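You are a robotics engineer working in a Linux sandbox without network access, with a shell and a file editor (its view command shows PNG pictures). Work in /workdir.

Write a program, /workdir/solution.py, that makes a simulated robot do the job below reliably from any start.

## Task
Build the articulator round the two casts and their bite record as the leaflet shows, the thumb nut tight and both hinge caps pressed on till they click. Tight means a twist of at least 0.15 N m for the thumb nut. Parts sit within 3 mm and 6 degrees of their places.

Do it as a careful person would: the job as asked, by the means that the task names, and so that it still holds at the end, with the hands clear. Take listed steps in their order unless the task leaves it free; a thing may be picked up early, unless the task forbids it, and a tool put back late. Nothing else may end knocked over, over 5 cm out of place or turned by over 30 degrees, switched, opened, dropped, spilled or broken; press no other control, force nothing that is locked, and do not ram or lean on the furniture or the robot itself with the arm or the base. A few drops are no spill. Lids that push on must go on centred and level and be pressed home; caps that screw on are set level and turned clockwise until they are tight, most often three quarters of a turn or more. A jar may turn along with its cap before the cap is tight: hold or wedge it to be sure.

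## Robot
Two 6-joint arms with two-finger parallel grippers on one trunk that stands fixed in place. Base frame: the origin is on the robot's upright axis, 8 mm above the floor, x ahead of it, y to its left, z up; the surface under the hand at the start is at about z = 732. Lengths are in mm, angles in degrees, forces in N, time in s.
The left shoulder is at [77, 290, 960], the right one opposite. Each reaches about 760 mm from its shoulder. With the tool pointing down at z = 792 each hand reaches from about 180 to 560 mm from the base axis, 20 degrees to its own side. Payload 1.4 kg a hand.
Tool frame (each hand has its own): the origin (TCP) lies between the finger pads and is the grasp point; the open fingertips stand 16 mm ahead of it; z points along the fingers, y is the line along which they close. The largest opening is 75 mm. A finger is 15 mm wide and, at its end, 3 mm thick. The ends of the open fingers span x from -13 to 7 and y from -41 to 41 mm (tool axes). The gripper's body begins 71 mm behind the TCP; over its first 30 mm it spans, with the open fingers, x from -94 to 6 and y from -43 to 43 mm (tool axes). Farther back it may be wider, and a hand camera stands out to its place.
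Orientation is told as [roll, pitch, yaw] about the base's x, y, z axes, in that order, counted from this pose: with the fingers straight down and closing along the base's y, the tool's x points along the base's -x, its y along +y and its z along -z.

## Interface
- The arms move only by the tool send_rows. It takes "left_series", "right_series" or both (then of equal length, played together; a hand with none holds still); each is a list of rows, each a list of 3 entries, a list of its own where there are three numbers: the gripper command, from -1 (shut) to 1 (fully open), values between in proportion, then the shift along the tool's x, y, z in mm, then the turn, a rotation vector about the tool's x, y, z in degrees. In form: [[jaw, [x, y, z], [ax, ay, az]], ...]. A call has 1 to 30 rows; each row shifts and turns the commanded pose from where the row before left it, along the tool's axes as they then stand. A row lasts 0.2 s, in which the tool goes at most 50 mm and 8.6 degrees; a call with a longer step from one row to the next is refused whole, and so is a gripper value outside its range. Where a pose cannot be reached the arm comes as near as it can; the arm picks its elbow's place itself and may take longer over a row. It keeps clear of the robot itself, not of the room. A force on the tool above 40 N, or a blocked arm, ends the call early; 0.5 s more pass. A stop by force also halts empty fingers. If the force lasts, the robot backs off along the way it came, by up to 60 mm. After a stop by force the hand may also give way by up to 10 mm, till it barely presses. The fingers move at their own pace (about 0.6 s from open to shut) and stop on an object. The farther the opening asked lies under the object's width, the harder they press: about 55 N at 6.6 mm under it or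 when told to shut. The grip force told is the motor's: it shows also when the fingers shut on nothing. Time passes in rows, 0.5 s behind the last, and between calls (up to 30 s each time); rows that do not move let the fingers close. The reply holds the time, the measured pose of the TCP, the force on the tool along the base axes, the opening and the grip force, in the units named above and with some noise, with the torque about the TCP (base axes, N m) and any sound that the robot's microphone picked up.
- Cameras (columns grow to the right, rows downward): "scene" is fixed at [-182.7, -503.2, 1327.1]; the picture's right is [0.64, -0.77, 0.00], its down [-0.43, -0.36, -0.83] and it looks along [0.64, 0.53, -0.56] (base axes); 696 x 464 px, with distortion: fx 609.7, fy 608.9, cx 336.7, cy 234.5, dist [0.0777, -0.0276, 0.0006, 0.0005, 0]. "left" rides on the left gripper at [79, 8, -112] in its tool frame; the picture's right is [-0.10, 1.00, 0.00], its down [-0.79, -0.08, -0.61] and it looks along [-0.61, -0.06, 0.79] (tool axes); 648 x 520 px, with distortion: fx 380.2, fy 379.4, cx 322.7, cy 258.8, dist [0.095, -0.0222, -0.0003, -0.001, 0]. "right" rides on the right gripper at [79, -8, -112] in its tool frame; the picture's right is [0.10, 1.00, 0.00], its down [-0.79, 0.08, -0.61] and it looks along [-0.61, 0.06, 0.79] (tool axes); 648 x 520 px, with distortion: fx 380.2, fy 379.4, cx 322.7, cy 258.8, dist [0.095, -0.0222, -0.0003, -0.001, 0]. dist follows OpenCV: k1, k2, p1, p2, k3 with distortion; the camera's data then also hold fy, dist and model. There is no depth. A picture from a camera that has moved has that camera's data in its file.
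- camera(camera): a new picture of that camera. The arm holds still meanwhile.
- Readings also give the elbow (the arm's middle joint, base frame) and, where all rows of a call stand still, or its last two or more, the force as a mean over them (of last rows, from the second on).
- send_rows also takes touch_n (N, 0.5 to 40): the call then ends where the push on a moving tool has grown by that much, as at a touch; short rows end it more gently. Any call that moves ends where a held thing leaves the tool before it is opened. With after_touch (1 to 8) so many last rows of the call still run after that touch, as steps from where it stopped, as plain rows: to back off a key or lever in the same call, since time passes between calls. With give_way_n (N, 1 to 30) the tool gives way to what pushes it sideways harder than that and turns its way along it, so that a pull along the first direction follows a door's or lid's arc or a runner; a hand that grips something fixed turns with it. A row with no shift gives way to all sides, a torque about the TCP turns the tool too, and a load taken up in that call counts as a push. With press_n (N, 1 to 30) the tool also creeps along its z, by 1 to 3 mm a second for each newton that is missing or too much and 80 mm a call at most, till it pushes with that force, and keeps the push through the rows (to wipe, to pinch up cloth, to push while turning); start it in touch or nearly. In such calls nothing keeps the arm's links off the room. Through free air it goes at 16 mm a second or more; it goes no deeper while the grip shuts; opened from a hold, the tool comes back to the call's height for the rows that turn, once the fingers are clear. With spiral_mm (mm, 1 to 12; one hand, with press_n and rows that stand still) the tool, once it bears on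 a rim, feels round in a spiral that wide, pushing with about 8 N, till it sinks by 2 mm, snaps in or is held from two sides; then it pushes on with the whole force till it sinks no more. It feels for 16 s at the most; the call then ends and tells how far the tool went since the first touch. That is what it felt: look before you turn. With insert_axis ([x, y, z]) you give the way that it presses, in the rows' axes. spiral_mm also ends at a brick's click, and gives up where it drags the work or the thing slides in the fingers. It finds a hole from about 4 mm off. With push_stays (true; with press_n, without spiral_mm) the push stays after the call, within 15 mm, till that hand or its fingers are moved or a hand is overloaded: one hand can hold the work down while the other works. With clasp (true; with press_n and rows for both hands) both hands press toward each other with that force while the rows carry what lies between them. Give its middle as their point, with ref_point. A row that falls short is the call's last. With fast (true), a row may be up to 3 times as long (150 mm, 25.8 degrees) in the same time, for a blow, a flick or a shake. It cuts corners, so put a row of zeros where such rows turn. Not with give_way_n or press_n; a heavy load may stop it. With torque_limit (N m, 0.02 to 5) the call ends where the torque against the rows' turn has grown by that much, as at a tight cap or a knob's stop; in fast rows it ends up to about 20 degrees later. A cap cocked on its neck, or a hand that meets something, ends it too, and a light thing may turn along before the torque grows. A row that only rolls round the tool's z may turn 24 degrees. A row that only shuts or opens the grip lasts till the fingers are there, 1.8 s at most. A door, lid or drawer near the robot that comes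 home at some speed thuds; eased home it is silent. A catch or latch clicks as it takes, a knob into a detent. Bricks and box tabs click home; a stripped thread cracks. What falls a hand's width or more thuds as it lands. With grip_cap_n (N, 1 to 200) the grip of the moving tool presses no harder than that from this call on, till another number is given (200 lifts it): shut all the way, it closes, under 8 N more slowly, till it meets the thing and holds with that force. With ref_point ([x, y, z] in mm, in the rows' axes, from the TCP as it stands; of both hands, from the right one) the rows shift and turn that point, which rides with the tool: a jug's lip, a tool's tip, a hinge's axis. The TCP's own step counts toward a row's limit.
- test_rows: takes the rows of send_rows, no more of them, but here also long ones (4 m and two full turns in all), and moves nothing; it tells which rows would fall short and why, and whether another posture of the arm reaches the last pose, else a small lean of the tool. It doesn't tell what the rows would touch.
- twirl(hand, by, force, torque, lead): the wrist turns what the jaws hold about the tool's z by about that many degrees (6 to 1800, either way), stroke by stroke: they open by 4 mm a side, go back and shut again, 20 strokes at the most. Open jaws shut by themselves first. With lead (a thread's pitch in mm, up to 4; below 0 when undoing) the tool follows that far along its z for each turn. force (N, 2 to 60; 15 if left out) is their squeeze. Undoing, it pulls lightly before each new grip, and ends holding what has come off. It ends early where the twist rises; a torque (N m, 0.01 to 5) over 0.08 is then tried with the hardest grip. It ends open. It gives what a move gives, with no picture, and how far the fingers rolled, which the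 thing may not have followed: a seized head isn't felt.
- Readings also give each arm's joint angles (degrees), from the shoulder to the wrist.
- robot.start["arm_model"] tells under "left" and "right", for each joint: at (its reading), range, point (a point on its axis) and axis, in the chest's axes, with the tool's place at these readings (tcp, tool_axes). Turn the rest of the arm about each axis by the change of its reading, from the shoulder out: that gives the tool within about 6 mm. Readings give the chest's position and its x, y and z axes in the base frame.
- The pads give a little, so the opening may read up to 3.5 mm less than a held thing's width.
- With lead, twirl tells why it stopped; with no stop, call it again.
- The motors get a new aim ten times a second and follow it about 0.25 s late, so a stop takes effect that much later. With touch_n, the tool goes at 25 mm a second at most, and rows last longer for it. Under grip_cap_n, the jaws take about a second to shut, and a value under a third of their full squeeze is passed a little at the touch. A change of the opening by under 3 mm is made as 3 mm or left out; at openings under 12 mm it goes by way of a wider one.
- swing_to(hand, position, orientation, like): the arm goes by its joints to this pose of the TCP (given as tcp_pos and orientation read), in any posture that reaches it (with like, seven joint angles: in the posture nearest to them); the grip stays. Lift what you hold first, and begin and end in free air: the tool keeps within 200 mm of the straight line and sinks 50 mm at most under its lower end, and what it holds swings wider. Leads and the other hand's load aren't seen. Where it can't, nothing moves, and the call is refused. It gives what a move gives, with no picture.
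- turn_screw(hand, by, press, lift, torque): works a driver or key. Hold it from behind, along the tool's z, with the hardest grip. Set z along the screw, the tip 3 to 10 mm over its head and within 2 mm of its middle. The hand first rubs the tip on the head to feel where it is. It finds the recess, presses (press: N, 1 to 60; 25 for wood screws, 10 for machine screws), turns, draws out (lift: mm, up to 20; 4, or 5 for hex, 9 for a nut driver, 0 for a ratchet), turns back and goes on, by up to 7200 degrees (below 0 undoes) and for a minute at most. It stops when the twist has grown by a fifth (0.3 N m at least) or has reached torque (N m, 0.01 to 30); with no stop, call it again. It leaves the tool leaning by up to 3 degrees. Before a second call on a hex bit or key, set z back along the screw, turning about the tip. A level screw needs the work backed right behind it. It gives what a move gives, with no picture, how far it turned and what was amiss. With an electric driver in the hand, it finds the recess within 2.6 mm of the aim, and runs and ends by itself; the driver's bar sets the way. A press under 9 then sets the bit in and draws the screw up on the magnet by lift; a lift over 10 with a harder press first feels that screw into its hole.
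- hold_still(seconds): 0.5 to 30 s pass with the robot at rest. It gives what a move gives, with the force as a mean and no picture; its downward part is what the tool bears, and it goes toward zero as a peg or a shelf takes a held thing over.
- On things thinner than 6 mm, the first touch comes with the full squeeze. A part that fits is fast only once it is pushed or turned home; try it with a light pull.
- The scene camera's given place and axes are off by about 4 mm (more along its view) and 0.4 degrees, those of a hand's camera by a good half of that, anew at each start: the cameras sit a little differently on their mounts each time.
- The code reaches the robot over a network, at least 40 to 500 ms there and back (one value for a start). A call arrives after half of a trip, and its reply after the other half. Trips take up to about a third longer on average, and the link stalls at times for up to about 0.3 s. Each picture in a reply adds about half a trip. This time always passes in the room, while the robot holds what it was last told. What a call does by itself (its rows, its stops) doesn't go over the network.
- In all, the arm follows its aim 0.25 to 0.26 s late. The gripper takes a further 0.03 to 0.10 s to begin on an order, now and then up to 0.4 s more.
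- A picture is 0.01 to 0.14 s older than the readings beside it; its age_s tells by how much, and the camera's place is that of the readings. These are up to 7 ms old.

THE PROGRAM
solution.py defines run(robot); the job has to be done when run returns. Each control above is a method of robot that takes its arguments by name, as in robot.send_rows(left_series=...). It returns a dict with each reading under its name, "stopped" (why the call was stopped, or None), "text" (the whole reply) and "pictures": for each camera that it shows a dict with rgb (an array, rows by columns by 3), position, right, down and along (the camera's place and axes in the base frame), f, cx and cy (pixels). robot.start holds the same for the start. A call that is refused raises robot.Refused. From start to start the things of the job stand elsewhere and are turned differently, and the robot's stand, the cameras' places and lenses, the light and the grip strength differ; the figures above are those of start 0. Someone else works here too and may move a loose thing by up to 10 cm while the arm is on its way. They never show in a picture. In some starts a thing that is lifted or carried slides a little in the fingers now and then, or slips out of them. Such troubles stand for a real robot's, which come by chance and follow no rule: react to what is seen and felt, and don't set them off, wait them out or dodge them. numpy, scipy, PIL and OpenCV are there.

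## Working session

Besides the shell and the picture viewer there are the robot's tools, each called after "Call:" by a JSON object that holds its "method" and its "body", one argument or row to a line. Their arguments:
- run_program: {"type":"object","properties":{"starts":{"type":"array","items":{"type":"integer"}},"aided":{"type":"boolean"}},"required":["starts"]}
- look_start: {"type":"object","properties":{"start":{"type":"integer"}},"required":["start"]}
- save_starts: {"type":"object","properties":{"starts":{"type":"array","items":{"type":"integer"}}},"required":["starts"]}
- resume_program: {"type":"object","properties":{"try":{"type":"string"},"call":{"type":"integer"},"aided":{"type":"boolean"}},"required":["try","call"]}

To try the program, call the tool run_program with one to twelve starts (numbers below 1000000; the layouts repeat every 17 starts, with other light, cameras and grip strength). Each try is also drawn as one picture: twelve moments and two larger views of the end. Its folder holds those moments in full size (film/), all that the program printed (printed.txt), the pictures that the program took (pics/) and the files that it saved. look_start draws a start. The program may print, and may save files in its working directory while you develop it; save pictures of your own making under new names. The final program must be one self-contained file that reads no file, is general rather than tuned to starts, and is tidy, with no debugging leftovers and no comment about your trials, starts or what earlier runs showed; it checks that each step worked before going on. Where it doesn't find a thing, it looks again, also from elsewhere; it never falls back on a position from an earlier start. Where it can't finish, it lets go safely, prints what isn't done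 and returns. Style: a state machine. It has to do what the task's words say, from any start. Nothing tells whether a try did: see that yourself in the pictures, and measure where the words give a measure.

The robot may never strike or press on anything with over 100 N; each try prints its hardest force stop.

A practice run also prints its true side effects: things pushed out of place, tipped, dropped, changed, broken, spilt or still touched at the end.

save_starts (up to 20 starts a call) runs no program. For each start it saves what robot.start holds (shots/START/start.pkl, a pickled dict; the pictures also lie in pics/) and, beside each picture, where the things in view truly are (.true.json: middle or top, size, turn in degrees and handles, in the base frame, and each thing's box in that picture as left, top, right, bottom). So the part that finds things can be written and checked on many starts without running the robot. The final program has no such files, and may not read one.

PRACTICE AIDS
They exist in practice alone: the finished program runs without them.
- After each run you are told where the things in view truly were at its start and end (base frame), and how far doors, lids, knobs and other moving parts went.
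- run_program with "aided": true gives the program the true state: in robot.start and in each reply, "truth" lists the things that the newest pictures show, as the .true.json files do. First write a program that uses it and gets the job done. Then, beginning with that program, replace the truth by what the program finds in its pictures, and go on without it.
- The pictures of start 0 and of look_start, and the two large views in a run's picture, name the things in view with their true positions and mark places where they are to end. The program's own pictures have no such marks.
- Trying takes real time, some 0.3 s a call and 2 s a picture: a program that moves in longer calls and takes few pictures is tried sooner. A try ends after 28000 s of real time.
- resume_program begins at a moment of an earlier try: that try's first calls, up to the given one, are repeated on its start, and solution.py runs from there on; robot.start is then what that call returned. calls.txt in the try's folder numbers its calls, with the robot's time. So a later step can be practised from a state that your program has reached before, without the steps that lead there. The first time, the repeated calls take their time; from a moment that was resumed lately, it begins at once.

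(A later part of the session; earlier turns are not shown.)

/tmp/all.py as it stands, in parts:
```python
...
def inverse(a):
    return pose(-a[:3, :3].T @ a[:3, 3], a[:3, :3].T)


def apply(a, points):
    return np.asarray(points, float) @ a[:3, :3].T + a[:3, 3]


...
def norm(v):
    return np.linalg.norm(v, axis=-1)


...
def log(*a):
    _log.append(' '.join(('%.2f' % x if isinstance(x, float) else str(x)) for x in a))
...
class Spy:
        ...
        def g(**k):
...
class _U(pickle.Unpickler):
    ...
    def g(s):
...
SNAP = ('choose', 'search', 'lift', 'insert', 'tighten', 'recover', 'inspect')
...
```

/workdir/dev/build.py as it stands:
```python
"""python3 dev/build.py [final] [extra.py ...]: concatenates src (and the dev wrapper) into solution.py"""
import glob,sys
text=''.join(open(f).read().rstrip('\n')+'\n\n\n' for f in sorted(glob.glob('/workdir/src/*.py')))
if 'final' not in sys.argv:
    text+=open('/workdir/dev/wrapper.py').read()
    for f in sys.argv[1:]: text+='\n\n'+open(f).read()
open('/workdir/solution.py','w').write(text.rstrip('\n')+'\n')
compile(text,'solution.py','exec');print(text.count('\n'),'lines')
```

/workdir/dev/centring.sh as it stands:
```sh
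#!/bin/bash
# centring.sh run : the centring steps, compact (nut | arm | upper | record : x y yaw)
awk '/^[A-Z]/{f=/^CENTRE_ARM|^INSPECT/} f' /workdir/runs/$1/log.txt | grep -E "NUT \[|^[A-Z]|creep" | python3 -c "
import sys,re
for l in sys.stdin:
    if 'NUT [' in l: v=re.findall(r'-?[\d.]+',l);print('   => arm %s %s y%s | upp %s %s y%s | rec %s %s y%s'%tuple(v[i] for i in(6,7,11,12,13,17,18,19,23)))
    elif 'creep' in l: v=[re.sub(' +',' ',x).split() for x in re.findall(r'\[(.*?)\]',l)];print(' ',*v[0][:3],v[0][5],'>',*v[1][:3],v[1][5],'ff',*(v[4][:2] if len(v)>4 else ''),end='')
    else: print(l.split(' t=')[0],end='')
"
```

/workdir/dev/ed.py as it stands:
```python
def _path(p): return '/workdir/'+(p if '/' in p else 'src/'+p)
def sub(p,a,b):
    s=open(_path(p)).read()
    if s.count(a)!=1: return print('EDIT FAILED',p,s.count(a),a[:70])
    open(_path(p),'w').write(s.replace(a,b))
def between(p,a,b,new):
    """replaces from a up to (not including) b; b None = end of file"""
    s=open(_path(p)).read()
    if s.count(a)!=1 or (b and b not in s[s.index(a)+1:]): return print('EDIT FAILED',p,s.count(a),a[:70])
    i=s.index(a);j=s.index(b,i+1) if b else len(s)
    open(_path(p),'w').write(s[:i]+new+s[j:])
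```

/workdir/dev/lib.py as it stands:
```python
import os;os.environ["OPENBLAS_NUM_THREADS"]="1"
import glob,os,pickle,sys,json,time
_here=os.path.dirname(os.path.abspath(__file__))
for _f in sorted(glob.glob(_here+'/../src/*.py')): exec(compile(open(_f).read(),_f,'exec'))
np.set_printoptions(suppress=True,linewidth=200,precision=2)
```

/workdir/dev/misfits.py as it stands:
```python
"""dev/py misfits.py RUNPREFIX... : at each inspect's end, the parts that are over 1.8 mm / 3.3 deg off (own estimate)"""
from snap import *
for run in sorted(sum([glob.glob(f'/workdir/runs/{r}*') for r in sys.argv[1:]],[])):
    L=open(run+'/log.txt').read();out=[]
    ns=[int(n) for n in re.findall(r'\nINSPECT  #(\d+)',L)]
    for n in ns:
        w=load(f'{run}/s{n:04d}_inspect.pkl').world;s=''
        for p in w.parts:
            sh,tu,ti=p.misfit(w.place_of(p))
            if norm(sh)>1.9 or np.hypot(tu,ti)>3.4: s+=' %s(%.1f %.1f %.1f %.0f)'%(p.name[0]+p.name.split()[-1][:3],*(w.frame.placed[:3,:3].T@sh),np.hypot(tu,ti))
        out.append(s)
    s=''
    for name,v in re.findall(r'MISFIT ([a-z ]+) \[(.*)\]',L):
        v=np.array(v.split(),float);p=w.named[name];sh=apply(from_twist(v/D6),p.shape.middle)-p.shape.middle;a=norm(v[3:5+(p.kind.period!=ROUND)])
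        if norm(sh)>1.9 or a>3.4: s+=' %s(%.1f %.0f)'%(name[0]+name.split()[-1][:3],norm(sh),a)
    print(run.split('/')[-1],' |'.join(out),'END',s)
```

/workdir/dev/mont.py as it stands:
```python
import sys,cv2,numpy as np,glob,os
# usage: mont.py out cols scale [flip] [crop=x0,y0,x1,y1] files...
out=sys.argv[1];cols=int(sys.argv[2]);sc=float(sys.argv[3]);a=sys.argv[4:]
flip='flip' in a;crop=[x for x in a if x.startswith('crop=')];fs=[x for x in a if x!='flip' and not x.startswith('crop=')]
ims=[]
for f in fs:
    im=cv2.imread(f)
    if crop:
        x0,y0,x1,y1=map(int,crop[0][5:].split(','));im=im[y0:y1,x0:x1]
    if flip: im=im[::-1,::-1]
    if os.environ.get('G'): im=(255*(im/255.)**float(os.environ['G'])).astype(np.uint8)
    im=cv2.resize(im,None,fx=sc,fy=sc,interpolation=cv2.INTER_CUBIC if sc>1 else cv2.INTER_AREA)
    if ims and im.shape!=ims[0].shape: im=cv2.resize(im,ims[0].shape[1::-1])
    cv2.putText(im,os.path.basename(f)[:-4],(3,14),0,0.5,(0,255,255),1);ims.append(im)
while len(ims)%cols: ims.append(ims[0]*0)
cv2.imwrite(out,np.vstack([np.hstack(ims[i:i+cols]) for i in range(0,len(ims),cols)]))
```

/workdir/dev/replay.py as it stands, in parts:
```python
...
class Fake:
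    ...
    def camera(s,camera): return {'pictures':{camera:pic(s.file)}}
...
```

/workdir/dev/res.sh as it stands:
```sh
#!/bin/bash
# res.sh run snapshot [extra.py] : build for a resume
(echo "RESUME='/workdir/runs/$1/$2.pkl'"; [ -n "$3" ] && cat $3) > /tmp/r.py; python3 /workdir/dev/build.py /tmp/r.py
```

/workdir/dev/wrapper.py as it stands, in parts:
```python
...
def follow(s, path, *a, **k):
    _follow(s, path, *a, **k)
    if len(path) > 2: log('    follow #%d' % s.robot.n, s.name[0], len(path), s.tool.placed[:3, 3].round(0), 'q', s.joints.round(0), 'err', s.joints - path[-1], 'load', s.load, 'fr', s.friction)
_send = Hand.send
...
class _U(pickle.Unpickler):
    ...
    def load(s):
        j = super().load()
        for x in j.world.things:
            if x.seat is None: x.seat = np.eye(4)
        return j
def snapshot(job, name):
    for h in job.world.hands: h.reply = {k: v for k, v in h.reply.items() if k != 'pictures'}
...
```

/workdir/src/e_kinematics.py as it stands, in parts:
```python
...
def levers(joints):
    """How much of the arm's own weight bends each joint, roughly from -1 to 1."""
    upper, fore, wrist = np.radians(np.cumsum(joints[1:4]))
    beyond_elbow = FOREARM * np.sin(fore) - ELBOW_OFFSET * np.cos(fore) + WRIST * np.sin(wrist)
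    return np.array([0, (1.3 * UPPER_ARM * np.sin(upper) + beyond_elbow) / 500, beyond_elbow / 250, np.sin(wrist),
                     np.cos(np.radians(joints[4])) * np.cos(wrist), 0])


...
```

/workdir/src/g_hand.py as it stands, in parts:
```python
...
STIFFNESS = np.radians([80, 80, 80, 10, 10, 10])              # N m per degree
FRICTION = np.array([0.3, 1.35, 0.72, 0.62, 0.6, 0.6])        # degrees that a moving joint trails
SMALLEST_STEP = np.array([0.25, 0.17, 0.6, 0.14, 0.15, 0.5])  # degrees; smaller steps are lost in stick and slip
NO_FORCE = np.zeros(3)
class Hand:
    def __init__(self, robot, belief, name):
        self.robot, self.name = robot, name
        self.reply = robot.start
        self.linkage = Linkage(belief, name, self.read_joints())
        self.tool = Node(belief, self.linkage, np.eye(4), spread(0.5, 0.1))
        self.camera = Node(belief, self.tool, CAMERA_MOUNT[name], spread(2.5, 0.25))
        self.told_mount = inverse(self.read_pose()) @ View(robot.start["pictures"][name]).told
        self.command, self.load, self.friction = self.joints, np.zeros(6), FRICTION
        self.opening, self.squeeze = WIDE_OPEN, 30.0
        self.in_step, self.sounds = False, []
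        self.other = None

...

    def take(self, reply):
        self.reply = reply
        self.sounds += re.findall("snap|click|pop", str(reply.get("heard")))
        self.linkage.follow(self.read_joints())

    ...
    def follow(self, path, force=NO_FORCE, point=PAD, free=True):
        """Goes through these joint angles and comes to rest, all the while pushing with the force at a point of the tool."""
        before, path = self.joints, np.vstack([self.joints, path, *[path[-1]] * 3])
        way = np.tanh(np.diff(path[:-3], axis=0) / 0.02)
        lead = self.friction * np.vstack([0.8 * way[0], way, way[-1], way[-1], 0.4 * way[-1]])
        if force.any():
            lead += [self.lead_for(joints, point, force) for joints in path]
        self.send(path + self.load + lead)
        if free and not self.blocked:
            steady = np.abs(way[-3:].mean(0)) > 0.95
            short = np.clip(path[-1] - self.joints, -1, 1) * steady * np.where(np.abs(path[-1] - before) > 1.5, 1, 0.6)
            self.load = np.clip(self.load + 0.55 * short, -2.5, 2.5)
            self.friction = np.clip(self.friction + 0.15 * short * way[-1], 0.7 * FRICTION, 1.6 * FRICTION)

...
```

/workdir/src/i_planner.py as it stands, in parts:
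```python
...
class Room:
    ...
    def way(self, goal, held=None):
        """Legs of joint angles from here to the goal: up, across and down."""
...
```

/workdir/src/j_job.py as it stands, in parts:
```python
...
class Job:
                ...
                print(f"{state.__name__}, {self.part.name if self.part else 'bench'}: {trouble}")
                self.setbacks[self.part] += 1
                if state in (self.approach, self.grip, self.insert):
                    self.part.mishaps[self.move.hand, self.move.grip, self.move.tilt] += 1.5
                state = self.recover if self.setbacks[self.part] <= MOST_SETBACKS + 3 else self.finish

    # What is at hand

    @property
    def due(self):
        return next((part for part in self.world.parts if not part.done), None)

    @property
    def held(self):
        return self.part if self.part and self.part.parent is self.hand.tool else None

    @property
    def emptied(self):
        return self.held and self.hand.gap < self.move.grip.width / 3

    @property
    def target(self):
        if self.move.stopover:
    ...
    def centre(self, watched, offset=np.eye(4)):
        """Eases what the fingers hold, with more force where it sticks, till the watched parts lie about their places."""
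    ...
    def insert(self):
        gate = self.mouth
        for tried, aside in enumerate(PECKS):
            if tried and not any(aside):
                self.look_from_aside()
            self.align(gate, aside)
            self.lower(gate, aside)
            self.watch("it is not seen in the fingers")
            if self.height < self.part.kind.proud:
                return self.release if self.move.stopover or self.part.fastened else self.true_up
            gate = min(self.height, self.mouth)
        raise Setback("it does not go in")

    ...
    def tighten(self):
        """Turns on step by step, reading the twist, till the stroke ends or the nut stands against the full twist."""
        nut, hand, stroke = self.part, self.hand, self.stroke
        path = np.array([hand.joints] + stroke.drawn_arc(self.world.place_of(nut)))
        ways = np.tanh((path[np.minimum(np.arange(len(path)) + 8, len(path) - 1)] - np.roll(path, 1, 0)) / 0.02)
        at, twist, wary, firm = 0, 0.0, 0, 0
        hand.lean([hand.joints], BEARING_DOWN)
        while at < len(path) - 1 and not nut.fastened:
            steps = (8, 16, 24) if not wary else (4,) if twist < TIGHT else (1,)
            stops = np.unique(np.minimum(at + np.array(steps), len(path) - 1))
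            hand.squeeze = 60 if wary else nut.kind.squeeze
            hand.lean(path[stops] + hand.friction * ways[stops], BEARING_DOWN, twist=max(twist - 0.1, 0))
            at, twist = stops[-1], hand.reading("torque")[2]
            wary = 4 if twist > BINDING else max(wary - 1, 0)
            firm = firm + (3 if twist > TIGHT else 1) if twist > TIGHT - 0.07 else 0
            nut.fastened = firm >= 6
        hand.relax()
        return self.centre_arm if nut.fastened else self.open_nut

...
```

Call:
{"method": "resume_program", "body": {
  "try": "031_start44",
  "call": 790,
  "aided": true
}}

```text
start 44: the program ran to its end; ended at 1553 s after 67 calls; force stops 0; side effects: none; picture: runs/036_start44/film.png
truly, at the start (base frame, mm): incisal table middle [409.0, 375.0, 754.0], turned 55.0 degrees; mounting plate middle [412.0, 283.0, 753.0], turned -72.0 degrees; yellow lower cast middle [335.0, 398.0, 763.0], turned 14.0 degrees; bite record middle [490.0, 406.0, 749.0], turned -119.0 degrees; green upper cast middle [511.0, 295.0, 773.0], turned -60.0 degrees; fork post middle [619.0, -122.0, 810.0], turned -79.0 degrees; fork post middle [639.0, -220.0, 810.0], turned -79.0 degrees; articulator arm middle [495.0, -87.0, 749.0], turned -85.0 degrees; incisal pin middle [630.0, -172.0, 805.0], turned -79.0 degrees; hinge cap middle [328.0, -54.0, 751.0], turned 97.0 degrees; hinge cap middle [356.0, -5.0, 751.0], turned 156.0 degrees; thumb nut middle [294.0, 259.0, 750.0], turned 48.0 degrees; articulator frame middle [453.0, 136.0, 757.0], turned -89.0 degrees; model tongue middle [441.0, 631.0, 764.0], turned -89.0 degrees; articulator leaflet middle [704.0, 138.0, 876.0], turned -89.0 degrees; post stand middle [629.0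, -171.0, 758.0], turned -79.0 degrees
truly, at the end (base frame, mm): incisal table middle [391.0, 135.0, 764.0], turned 13.0 degrees; mounting plate middle [463.0, 136.0, 763.0], turned -90.0 degrees; yellow lower cast middle [462.0, 136.0, 786.0], turned -92.0 degrees; bite record middle [459.0, 136.0, 807.0], turned -91.0 degrees; green upper cast middle [461.0, 136.0, 839.0], turned -90.0 degrees; fork post middle [519.0, 191.0, 808.0], turned -89.0 degrees; fork post middle [520.0, 81.0, 808.0], turned -89.0 degrees; articulator arm middle [451.0, 136.0, 851.0], turned -89.0 degrees; incisal pin middle [391.0, 135.0, 825.0], turned -23.0 degrees; hinge cap middle [520.0, 81.0, 866.0], turned 126.0 degrees; hinge cap middle [518.0, 191.0, 866.0], turned 178.0 degrees; thumb nut middle [462.0, 136.0, 864.0], turned 63.0 degrees; disinfectant spray bottle trigger middle [581.0, -483.0, 1093.0], turned to -0.0 degrees (shut 0.0, open 20.0); disinfectant spray bottle middle [581.0, -513.0, 1026.0], turned -89.0 degrees; model tongue middle [441.0, 631.0, 764.0], turned -89.0 degrees; articulator frame middle [453.0, 136.0, 757.0], turned -90.0 degrees
truly, parts that move: disinfectant spray bottle trigger turns from 0 (shut) to 20 (open) degrees: -0 at the start, -0 to -0 on the way, -0 at the end
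calls 857 pics 12 clock 1553 cpu 13
```

```bash
cd /workdir && awk '/^BRING/{f=1} /^RELEASE/{exit} f' runs/036_start44/log.txt | sed -E 's/ +/ /g; s/creep.*push/push/; s/ t=.*//; s/ err.*//' | cut -c1-200 | head -30; python3 dev/mont.py /tmp/m1.png 2 0.8 $(ls runs/036_start44/v08[12]*.jpg | head -4)
```

```text
BRING incisal pin #803
 follow #804 r 7 [ 564. -191. 926.] q [11. 36. 73. 40. 89. 10.]
 follow #805 r 16 [350. 82. 979.] q [51. 23. 80. 43. 83. -2.]
 follow #806 r 7 [388. 130. 984.] q [51. 40. 54. 52. 84. -2.]
 look #807 p4 r 1.1s llea 90/35, lpos 87/26, aarm 87/49, tnut 92/100, lcap 98/100, rcap 99/29, ipin 96/86
 surprise incisal pin [ 0.52 0.92 -0.01 0.47 -0.26 -0. ]
 to target [ -0.75 -2.68 102.57 0.14 -0.28 -0.35]
INSERT incisal pin #807
 follow #808 l 16 [375. 247. 969.] q [ -4. 6. 104. 67. 49. -87.]
 look #809 p5 l 1.4s ffra 87/21, llea 72/22, ssta 93/63, itab 95/62, lcas 91/25, brec 92/51, ucas 53/50, lpos 84/31, aarm 78/77, tnut 92/100, lcap 98/100, rcap 98/84, ipin 85/87
 surprise frame [ 0.08 0.48 -0.63 0.17 -0.05 -0.14]
 surprise incisal pin [-0.7 -1.27 -1.64 -0.51 0.24 -0.15]
 to target [ -3.41 -2.77 101.62 -0.54 0.02 -0.37]
 follow #810 l 16 [ 319. 389. 1018.] q [-20. -14. 108. 60. 90. -0.]
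 creep #812 [ 2.5 -0.1 3. 0.3 -0.1 -0.1] -> [ 0.7 -2.6 -0.1 -0.3 0.2 -0.1] dq [-0.06 -0.23 -0. -0.44 -0.17 0.02] F [ 0.7 0.4 -1.7]
 look #813 p6 r 1.1s llea 91/34, lpos 87/26, aarm 79/52, tnut 93/100, lcap 98/100, rcap 99/25, ipin 97/85
 surprise incisal pin [ 0.03 -0.11 0.69 -0.24 0.08 0. ]
 to target [-1.56 3.02 92.44 0.36 -0.39 0.29]
 creep #814 [ 1.3 -2.8 -0.2 -0. 0.1 -0.3] -> [ 1.3 0.5 -0.5 0.3 -0.2 -0.1] dq [-0.22 0.06 -0.22 0.75 0.14 -0.05] F [-3.1 -2.6 -2.2]
 creep #815 [ 1.3 0.5 -0.5 0.3 -0.2 -0.1] -> [-0.1 -1.1 -0.2 0. 0.1 -0. ] dq [ 0.12 -0.09 0.26 -0.63 0.04 0.02] F [-0.3 -0.7 -0.6]
 creep #816 [-0.1 -1.1 -0.2 0. 0.1 -0. ] -> [ 1. 0.3 0.3 0.3 -0.1 -0. ] dq [-0.01 0.03 -0.01 0.38 -0.04 -0.01] F [ 0. 0.6 -0.7]
 creep #817 [ 1. 0.3 0.3 0.3 -0.1 -0. ] -> [-0.1 -0.7 -0.2 0.1 0. -0. ] dq [ 0.05 -0.02 -0.01 -0.29 0.1 0.03] F [ 1.5 -0.1 -0.8]
 push 0.0 h 89.59
 push 0.0 h 89.37
 push 2.5 h 76.02
 push 0.0 h 68.57
 push 0.0 h 58.42
 push 0.0 h 53.10
 push 0.0 h 47.89
 push 0.0 h 43.11
```

View /tmp/m1.png

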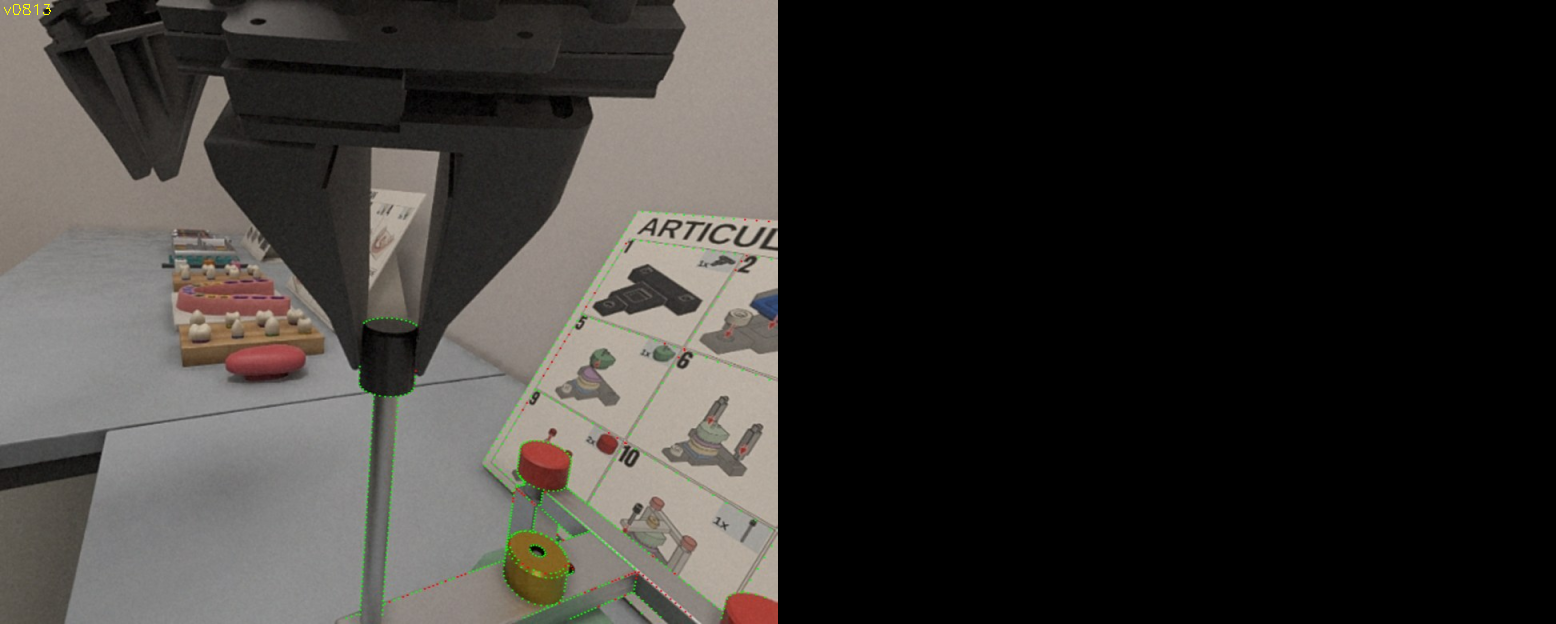

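```bash
cd /workdir && cat > /tmp/e.py <<'EOF'
from ed import *
sub('j_job.py','''            if tried and not any(aside):''','''            if (tried or not self.lead_in_view) and not any(aside):''')
sub('j_job.py','''    @property
    def height(self):''','''    @property
    def lead_in_view(self):
        _, down, along = apply(inverse(self.hand.camera.rest), self.lead)
        return abs(down) < 0.58 * along

    @property
    def height(self):''')
EOF
dev/py /tmp/e.py
grep -n "SETBACK" runs/031_start33/log.txt; for n in $(grep -n "SETBACK" runs/031_start33/log.txt | cut -d: -f1 | head -2); do sed -n "$((n-14)),$((n+2))p" runs/031_start33/log.txt | sed -E 's/ +/ /g; s/ t=.*//; s/ load.*//' | cut -c1-170; echo; done
```

```text
399:  SETBACK Setback('the fingers do not get round it')
1579:  SETBACK Setback('it did not come up with the fingers')
 follow #218 r 8 [ 641. -100. 896.] q [ 21. 54. 52. 30. 100. 9.] err [ 0. -0.29 0.08 -0.06 -0.11 0.13]
 look #219 p53 r 0.4s llea 87/37, lpos 80/62, rpos 86/48, rcap 97/77, ipin 97/63
 surprise left post [-1.74 1.17 -2.51 -0.09 0.04 0.07]
GRIP left post #219
 creep #220 [-2. 0.9 -8. -0.2 0.3 0.1] -> [ 0. -0.5 -2. -0.6 -0.2 -0.4] dq [ 0. -0.06 1.15 -0.83 -0.73 0.11] F [-0.1 0.5 0.5]
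 follow #221 r 8 [ 641. -100. 846.] q [ 21. 56. 60. 21. 100. 10.] err [ 0.05 -0.08 0.2 -0.08 -0.27 0.1 ]
 look #222 p54 r 0.6s llea 63/27, ssta 96/33, lpos 79/92, rpos 88/77, rcap 99/77, ipin 93/85
 surprise left post [-0.52 0.87 -0.33 0.08 0.12 0.05]
 creep #223 [-0.6 0.5 -5.4 -0.3 0.1 -0. ] -> [-0.2 0.4 3.4 -0.2 -0.4 -0.1] dq [-0.03 0.9 0.14 -0.61 -0.24 0.06] F [-2.8 -1.5 -0.1]
 creep #224 [-0.2 0.4 3.4 -0.2 -0.4 -0.1] -> [ 1.9 1.1 5. -0. -0.9 -0.1] dq [-0.06 -0.08 0.04 0.61 0.07 0.03] F [-1.1 -0.4 -0.1]
 creep #225 [ 1.9 1.1 5. -0. -0.9 -0.1] -> [ 1.9 1.1 5. -0.1 -0.9 -0. ] dq [ 0.03 -0.03 0.01 -0.08 0.04 0.04] F [-0.6 -0.2 -0.7]
 creep #226 [ 1.9 1.1 5. -0.1 -0.9 -0. ] -> [ 1.3 0.8 4.6 -0.1 -0.8 -0. ] dq [-0.02 0.01 -0.01 -0.18 0. -0.02] F [-1. -1.5 -0.2]
 creep #227 [ 1.3 0.8 4.6 -0.1 -0.8 -0. ] -> [ 0.9 0.6 4.3 -0.2 -0.6 -0. ] dq [-0.07 0.03 -0. -0.12 -0.03 0. ] F [-1.1 -0.2 -0.6]
 creep #228 [ 0.9 0.6 4.3 -0.2 -0.6 -0. ] -> [ 0.9 0.6 4.3 -0.2 -0.6 -0. ] dq [-0.01 -0.01 0. 0.01 -0. -0. ] F [ 0.5 0.4 -0.4]
 SETBACK Setback('the fingers do not get round it')
RECOVER left post #228
 follow #229 r 6 [ 641. -100. 860.] q [21. 56. 56. 25. 99. 10.] err [-0.02 0.83 -0.3 -0.25 -0.01 -0.07]

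GRIP right cap #912
 follow #913 r 5 [ 722. -169. 766.] q [11. 79. 37. 15. 87. -3.] err [-0.02 -0.3 0.09 -0.01 0.06 0.12]
 look #914 p185 r 0.1s ssta 98/37
 creep #915 [-0.9 0.6 -7.6 0. 0.3 0.1] -> [-3.2 -1.8 -7. -0.5 0.9 -0.4] dq [-0.1 0.4 -0.21 -1.01 -0.79 0.05] F [-5.3 -0.8 1.5]
 creep #916 [-3.2 -1.8 -7. -0.5 0.9 -0.4] -> [ 1.9 0.8 3. 0.1 -0.3 0.1] dq [-0.01 0.36 0.72 0.39 0.72 0.01] F [-1.9 0.1 0.4]
 creep #917 [ 1.9 0.8 3. 0.1 -0.3 0.1] -> [ 0.8 0.6 -0.5 0.1 -0.3 0.1] dq [-0.02 -0.04 -0.82 0.69 -0.05 -0. ] F [-2.1 -0.5 0.2]
 creep #918 [ 0.8 0.6 -0.5 0.1 -0.3 0.1] -> [-1.5 0.1 -1.9 -0. 0.4 0. ] dq [ 0.01 -0.01 0.17 -0.92 -0. -0. ] F [2.4 0.2 0. ]
 creep #919 [-1.5 0.1 -1.9 -0. 0.4 0. ] -> [ 1.2 0.6 1.4 0.1 -0.2 0.1] dq [-0.01 0.01 0.32 0.43 0.03 0.04] F [ 1.2 -0.2 -0.3]
 creep #920 [ 1.2 0.6 1.4 0.1 -0.2 0.1] -> [ 0.8 0.5 1.5 0. -0.1 0.1] dq [-0.04 -0.03 0.11 -0.3 -0.02 -0.01] F [ 2.8 0.6 -0.6]
 jaws #921 (0, 30) 28.20 27.0 F [ 0.1 0.8 -0.1]
LIFT right cap #921
 follow #922 r 5 [ 718. -170. 772.] q [11. 78. 36. 18. 87. -3.] err [-0.05 1.03 -0.72 0.75 -0.01 -0.02]
 look #923 p186 r 0.2s ssta 98/39, !rcap 31/50
 to target [ 109.18 -223. -99.87 -0.09 0.56 -25.83]
 SETBACK Setback('it did not come up with the fingers')
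RECOVER right cap #923
 follow #924 r 16 [ 687. -176. 803.] q [11. 79. 21. 42. 87. -3.] err [-0. 1.43 -3.69 1.46 -0.07 0.06]
```

```bash
cd /workdir && python3 dev/mont.py /tmp/m1.png 3 0.55 runs/031_start33/v0912.jpg runs/031_start33/v0914.jpg runs/031_start33/v0923.jpg; grep -n "def levers" -A10 src/e_kinematics.py; cat > dev/lag.py <<'EOF'
from lib import *
import re
rows=[]
for ri,f in enumerate(sorted(sum([glob.glob(f'/workdir/runs/{r}_*/log.txt') for r in sys.argv[1:]],[]))):
    last={}
    for l in open(f):
        if l.startswith('    creep') or l.startswith('    tighten') or l.startswith('    press'): last={}
        if l.startswith('    follow'):
            h=l.split()[2];p,q,err,load,fr=[np.array(x.split(),float) for x in re.findall(r'\[(.*?)\]',l)]
            if h in last:
                p0,q0,load0,fr0=last[h]
                if norm((p-p0)[:2])<12 and abs(p-p0)[2]>20: rows.append((ri*2+(h=='r'),q,q-q0,load0+np.sign(q-q0)*fr0-err,err))
            last[h]=p,q,load,fr
G=np.array([r[0] for r in rows]);Q,DQ,LAG,ERR=[np.array([r[i] for r in rows]) for i in (1,2,3,4)];LV=np.array([levers(q) for q in Q])
print(len(rows))
for j in (1,2,3):
    m=np.abs(DQ[:,j])>=2;w=np.sign(DQ[m,j]);lv=LV[m,j];g=np.eye(G.max()+1)[G[m]]
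    for name,X in (('const',np.c_[w]),('+lever',np.c_[w,lv]),('+fr*lever',np.c_[w,lv,w*np.abs(lv)])):
        for per in (0,1):
            A=np.c_[X,g,g*w[:,None]*per];reg=np.r_[np.zeros(X.shape[1]),np.full(g.shape[1],.1),np.full(g.shape[1],1.)]
            c=np.linalg.solve(A.T@A+np.diag(reg),A.T@LAG[m,j]);print('J%d'%(j+1),m.sum(),name,per,c[:X.shape[1]],'rms %.2f'%(A@c-LAG[m,j]).std(),'now %.2f'%ERR[m,j].std(),'lever %.2f..%.2f'%(lv.min(),lv.max()),'sd load %.2f fr %.2f'%(c[X.shape[1]:][:g.shape[1]].std(),c[-g.shape[1]:].std()))
EOF
dev/py lag.py 030 031
```

```text
50:def levers(joints):
51-    """How much of the arm's own weight bends each joint, roughly from -1 to 1."""
52-    upper, fore, wrist = np.radians(np.cumsum(joints[1:4]))
53-    beyond_elbow = FOREARM * np.sin(fore) - ELBOW_OFFSET * np.cos(fore) + WRIST * np.sin(wrist)
54-    return np.array([0, (1.3 * UPPER_ARM * np.sin(upper) + beyond_elbow) / 500, beyond_elbow / 250, np.sin(wrist),
55-                     np.cos(np.radians(joints[4])) * np.cos(wrist), 0])
56-
57-
58-def joint_torques(hand, joints, force, point):
59-    """N m at each joint for the tool to exert a force at a point."""
60-    points, axes, _ = chain(hand, joints)
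408
J2 364 const 0 [1.3] rms 0.38 now 0.35 lever 0.41..1.28 sd load 0.22 fr 0.00
J2 364 const 1 [1.3] rms 0.36 now 0.35 lever 0.41..1.28 sd load 0.23 fr 0.16
J2 364 +lever 0 [1.29 0.26] rms 0.38 now 0.35 lever 0.41..1.28 sd load 0.23 fr 0.00
J2 364 +lever 1 [1.3  0.28] rms 0.35 now 0.35 lever 0.41..1.28 sd load 0.24 fr 0.16
J2 364 +fr*lever 0 [ 0.3  -0.05  1.11] rms 0.34 now 0.35 lever 0.41..1.28 sd load 0.21 fr 0.00
J2 364 +fr*lever 1 [ 0.38 -0.02  1.03] rms 0.32 now 0.35 lever 0.41..1.28 sd load 0.22 fr 0.11
J3 377 const 0 [0.8] rms 0.62 now 0.52 lever 0.64..1.23 sd load 0.31 fr 0.00
J3 377 const 1 [0.79] rms 0.60 now 0.52 lever 0.64..1.23 sd load 0.32 fr 0.16
J3 377 +lever 0 [ 0.78 -0.98] rms 0.60 now 0.52 lever 0.64..1.23 sd load 0.32 fr 0.00
J3 377 +lever 1 [ 0.77 -1.02] rms 0.58 now 0.52 lever 0.64..1.23 sd load 0.32 fr 0.17
J3 377 +fr*lever 0 [ 0.06 -1.2   0.72] rms 0.59 now 0.52 lever 0.64..1.23 sd load 0.31 fr 0.00
J3 377 +fr*lever 1 [ 0.02 -1.26  0.75] rms 0.57 now 0.52 lever 0.64..1.23 sd load 0.32 fr 0.17
J4 407 const 0 [0.77] rms 0.41 now 0.35 lever -0.17..0.83 sd load 0.24 fr 0.00
J4 407 const 1 [0.76] rms 0.39 now 0.35 lever -0.17..0.83 sd load 0.23 fr 0.12
J4 407 +lever 0 [ 0.77 -0.01] rms 0.41 now 0.35 lever -0.17..0.83 sd load 0.24 fr 0.00
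J4 407 +lever 1 [ 0.76 -0.06] rms 0.39 now 0.35 lever -0.17..0.83 sd load 0.22 fr 0.13
J4 407 +fr*lever 0 [0.63 0.16 0.56] rms 0.39 now 0.35 lever -0.17..0.83 sd load 0.23 fr 0.00
J4 407 +fr*lever 1 [0.58 0.15 0.62] rms 0.37 now 0.35 lever -0.17..0.83 sd load 0.23 fr 0.13
```

View /tmp/m1.png

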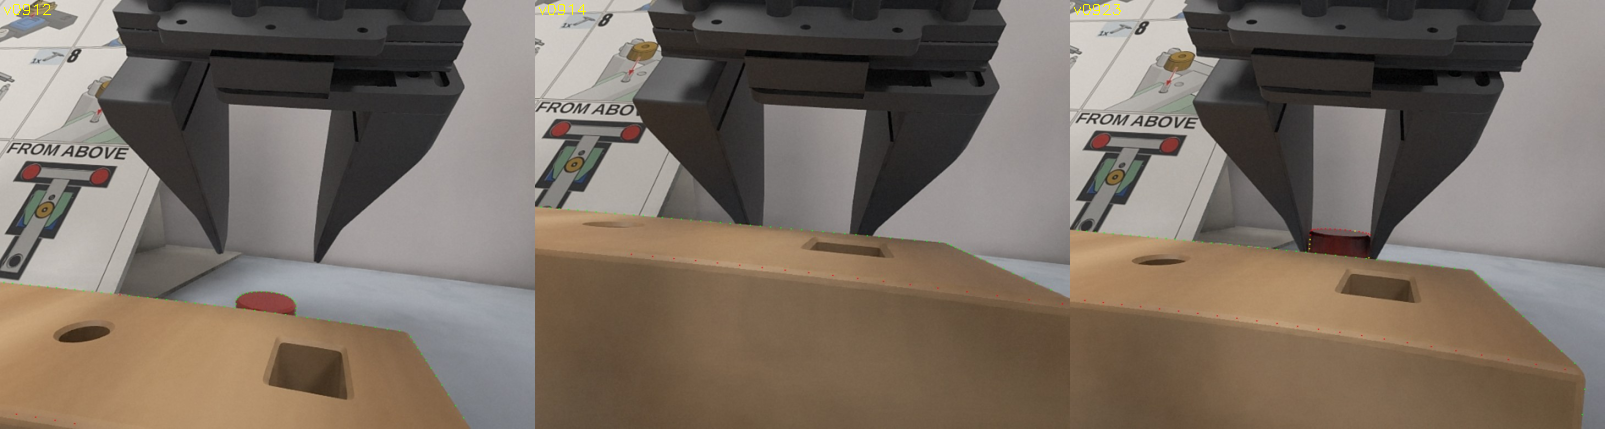

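```bash
cd /workdir && cat > dev/lag2.py <<'EOF'
"""overshoot of small vertical steps against reach; number of creeps per grip"""
from lib import *
import re
rows=[];grips=[]
for f in sorted(sum([glob.glob(f'/workdir/runs/{r}_*/log.txt') for r in sys.argv[1:]],[])):
    st=''
    for l in open(f):
        if l[0].isupper():
            st=l.split()[0]
            if st=='GRIP': grips.append([levers(q)[1],0,0])
        V=[np.array(x.split(),float) for x in re.findall(r'\[([-\d. ]*?)\]',l)]
        if l.startswith('    follow'): q=V[1]
        if l.startswith('    creep') and 'push' not in l and st in('GRIP','GRIP_NUT','INSERT'):
            if abs(V[0][2])>2.5: rows.append((levers(q)[1],-V[1][2]*np.sign(V[0][2]),norm(V[1][:2])))
            if st=='GRIP': grips[-1][1]+=1;grips[-1][2]=norm(V[1][:3])
R=np.array(rows);G=np.array(grips)
for a,b in((0,.6),(.6,.75),(.75,.9),(.9,1.05),(1.05,1.15),(1.15,2)):
    m=(R[:,0]>a)&(R[:,0]<=b);g=(G[:,0]>a)&(G[:,0]<=b)
    print(a,m.sum(),'overshoot %.2f sd %.2f side %.2f'%(R[m,1].mean(),R[m,1].std(),R[m,2].mean()),'| grips',g.sum(),'creeps %.1f end %.1f max %.1f'%(G[g,1].mean(),G[g,2].mean(),G[g,2].max(initial=0)))
EOF
dev/py lag2.py 030 031
```

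```text
0 11 overshoot -0.38 sd 0.71 side 1.12 | grips 14 creeps 3.1 end 0.6 max 1.1
0.6 34 overshoot -0.11 sd 1.06 side 1.14 | grips 29 creeps 3.4 end 0.8 max 2.4
0.75 121 overshoot -0.19 sd 1.58 side 1.13 | grips 58 creeps 3.2 end 0.9 max 2.6
0.9 367 overshoot -0.47 sd 1.99 side 1.24 | grips 74 creeps 3.7 end 1.1 max 2.4
1.05 323 overshoot -1.14 sd 2.54 side 1.30 | grips 46 creeps 4.3 end 1.2 max 3.1
1.15 109 overshoot -1.68 sd 2.91 side 1.55 | grips 21 creeps 5.1 end 1.5 max 4.4
```

```bash
cd /workdir && cat > /tmp/e.py <<'EOF'
from ed import *
sub('g_hand.py','''FRICTION = np.array([0.3, 1.35, 0.72, 0.62, 0.6, 0.6])        # degrees that a moving joint trails
''','''FRICTION = np.array([0.3, 0.45, 0.2, 0.55, 0.6, 0.6])         # degrees that a moving joint trails
FRICTION_BY_WEIGHT = np.array([0, 1.0, 0.52, 0.3, 0, 0])      # and more, the more weight it bears
''')
sub('g_hand.py','self.command, self.load, self.friction = self.joints, np.zeros(6), FRICTION','self.command, self.load, self.roughness = self.joints, np.zeros(6), np.ones(6)')
sub('g_hand.py','''    def take(self, reply):''','''    def friction_at(self, joints):
        return self.roughness * (FRICTION + FRICTION_BY_WEIGHT * np.abs(levers(joints)))

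    def take(self, reply):''')
sub('g_hand.py','''        way = np.tanh(np.diff(path[:-3], axis=0) / 0.02)
        lead = self.friction * np''','''        way, friction = np.tanh(np.diff(path[:-3], axis=0) / 0.02), self.friction_at(path[-1])
        lead = friction * np''')
sub('g_hand.py','self.friction = np.clip(self.friction + 0.15 * short * way[-1], 0.7 * FRICTION, 1.6 * FRICTION)','self.roughness = np.clip(self.roughness + 0.15 * short * way[-1] / friction, 0.7, 1.6)')
sub('j_job.py','hand.friction * ways[stops]','hand.friction_at(path[at]) * ways[stops]')
sub('dev/wrapper.py',"'fr', s.friction)","'fr', s.friction_at(s.joints))")
sub('dev/wrapper.py',"        return j\n","        for h in j.world.hands: h.roughness = getattr(h, 'roughness', np.ones(6))\n        return j\n")
EOF
dev/py /tmp/e.py; grep -n "\.friction\b" src/*.py dev/x_*.py; python3 dev/build.py; cp -r src bak/src_h
```

```text
dev/x_nut2.py:31:        hand.send([p + hand.load + hand.friction * np.tanh((path[1] - path[0]) / 0.02) for p in path + path[-1:] * 2])
dev/x_res.py:9:        hand.lean(path[[at]] + hand.friction * ways[[at]], 12, twist=max(twist - 0.1, 0))
2706 lines
```

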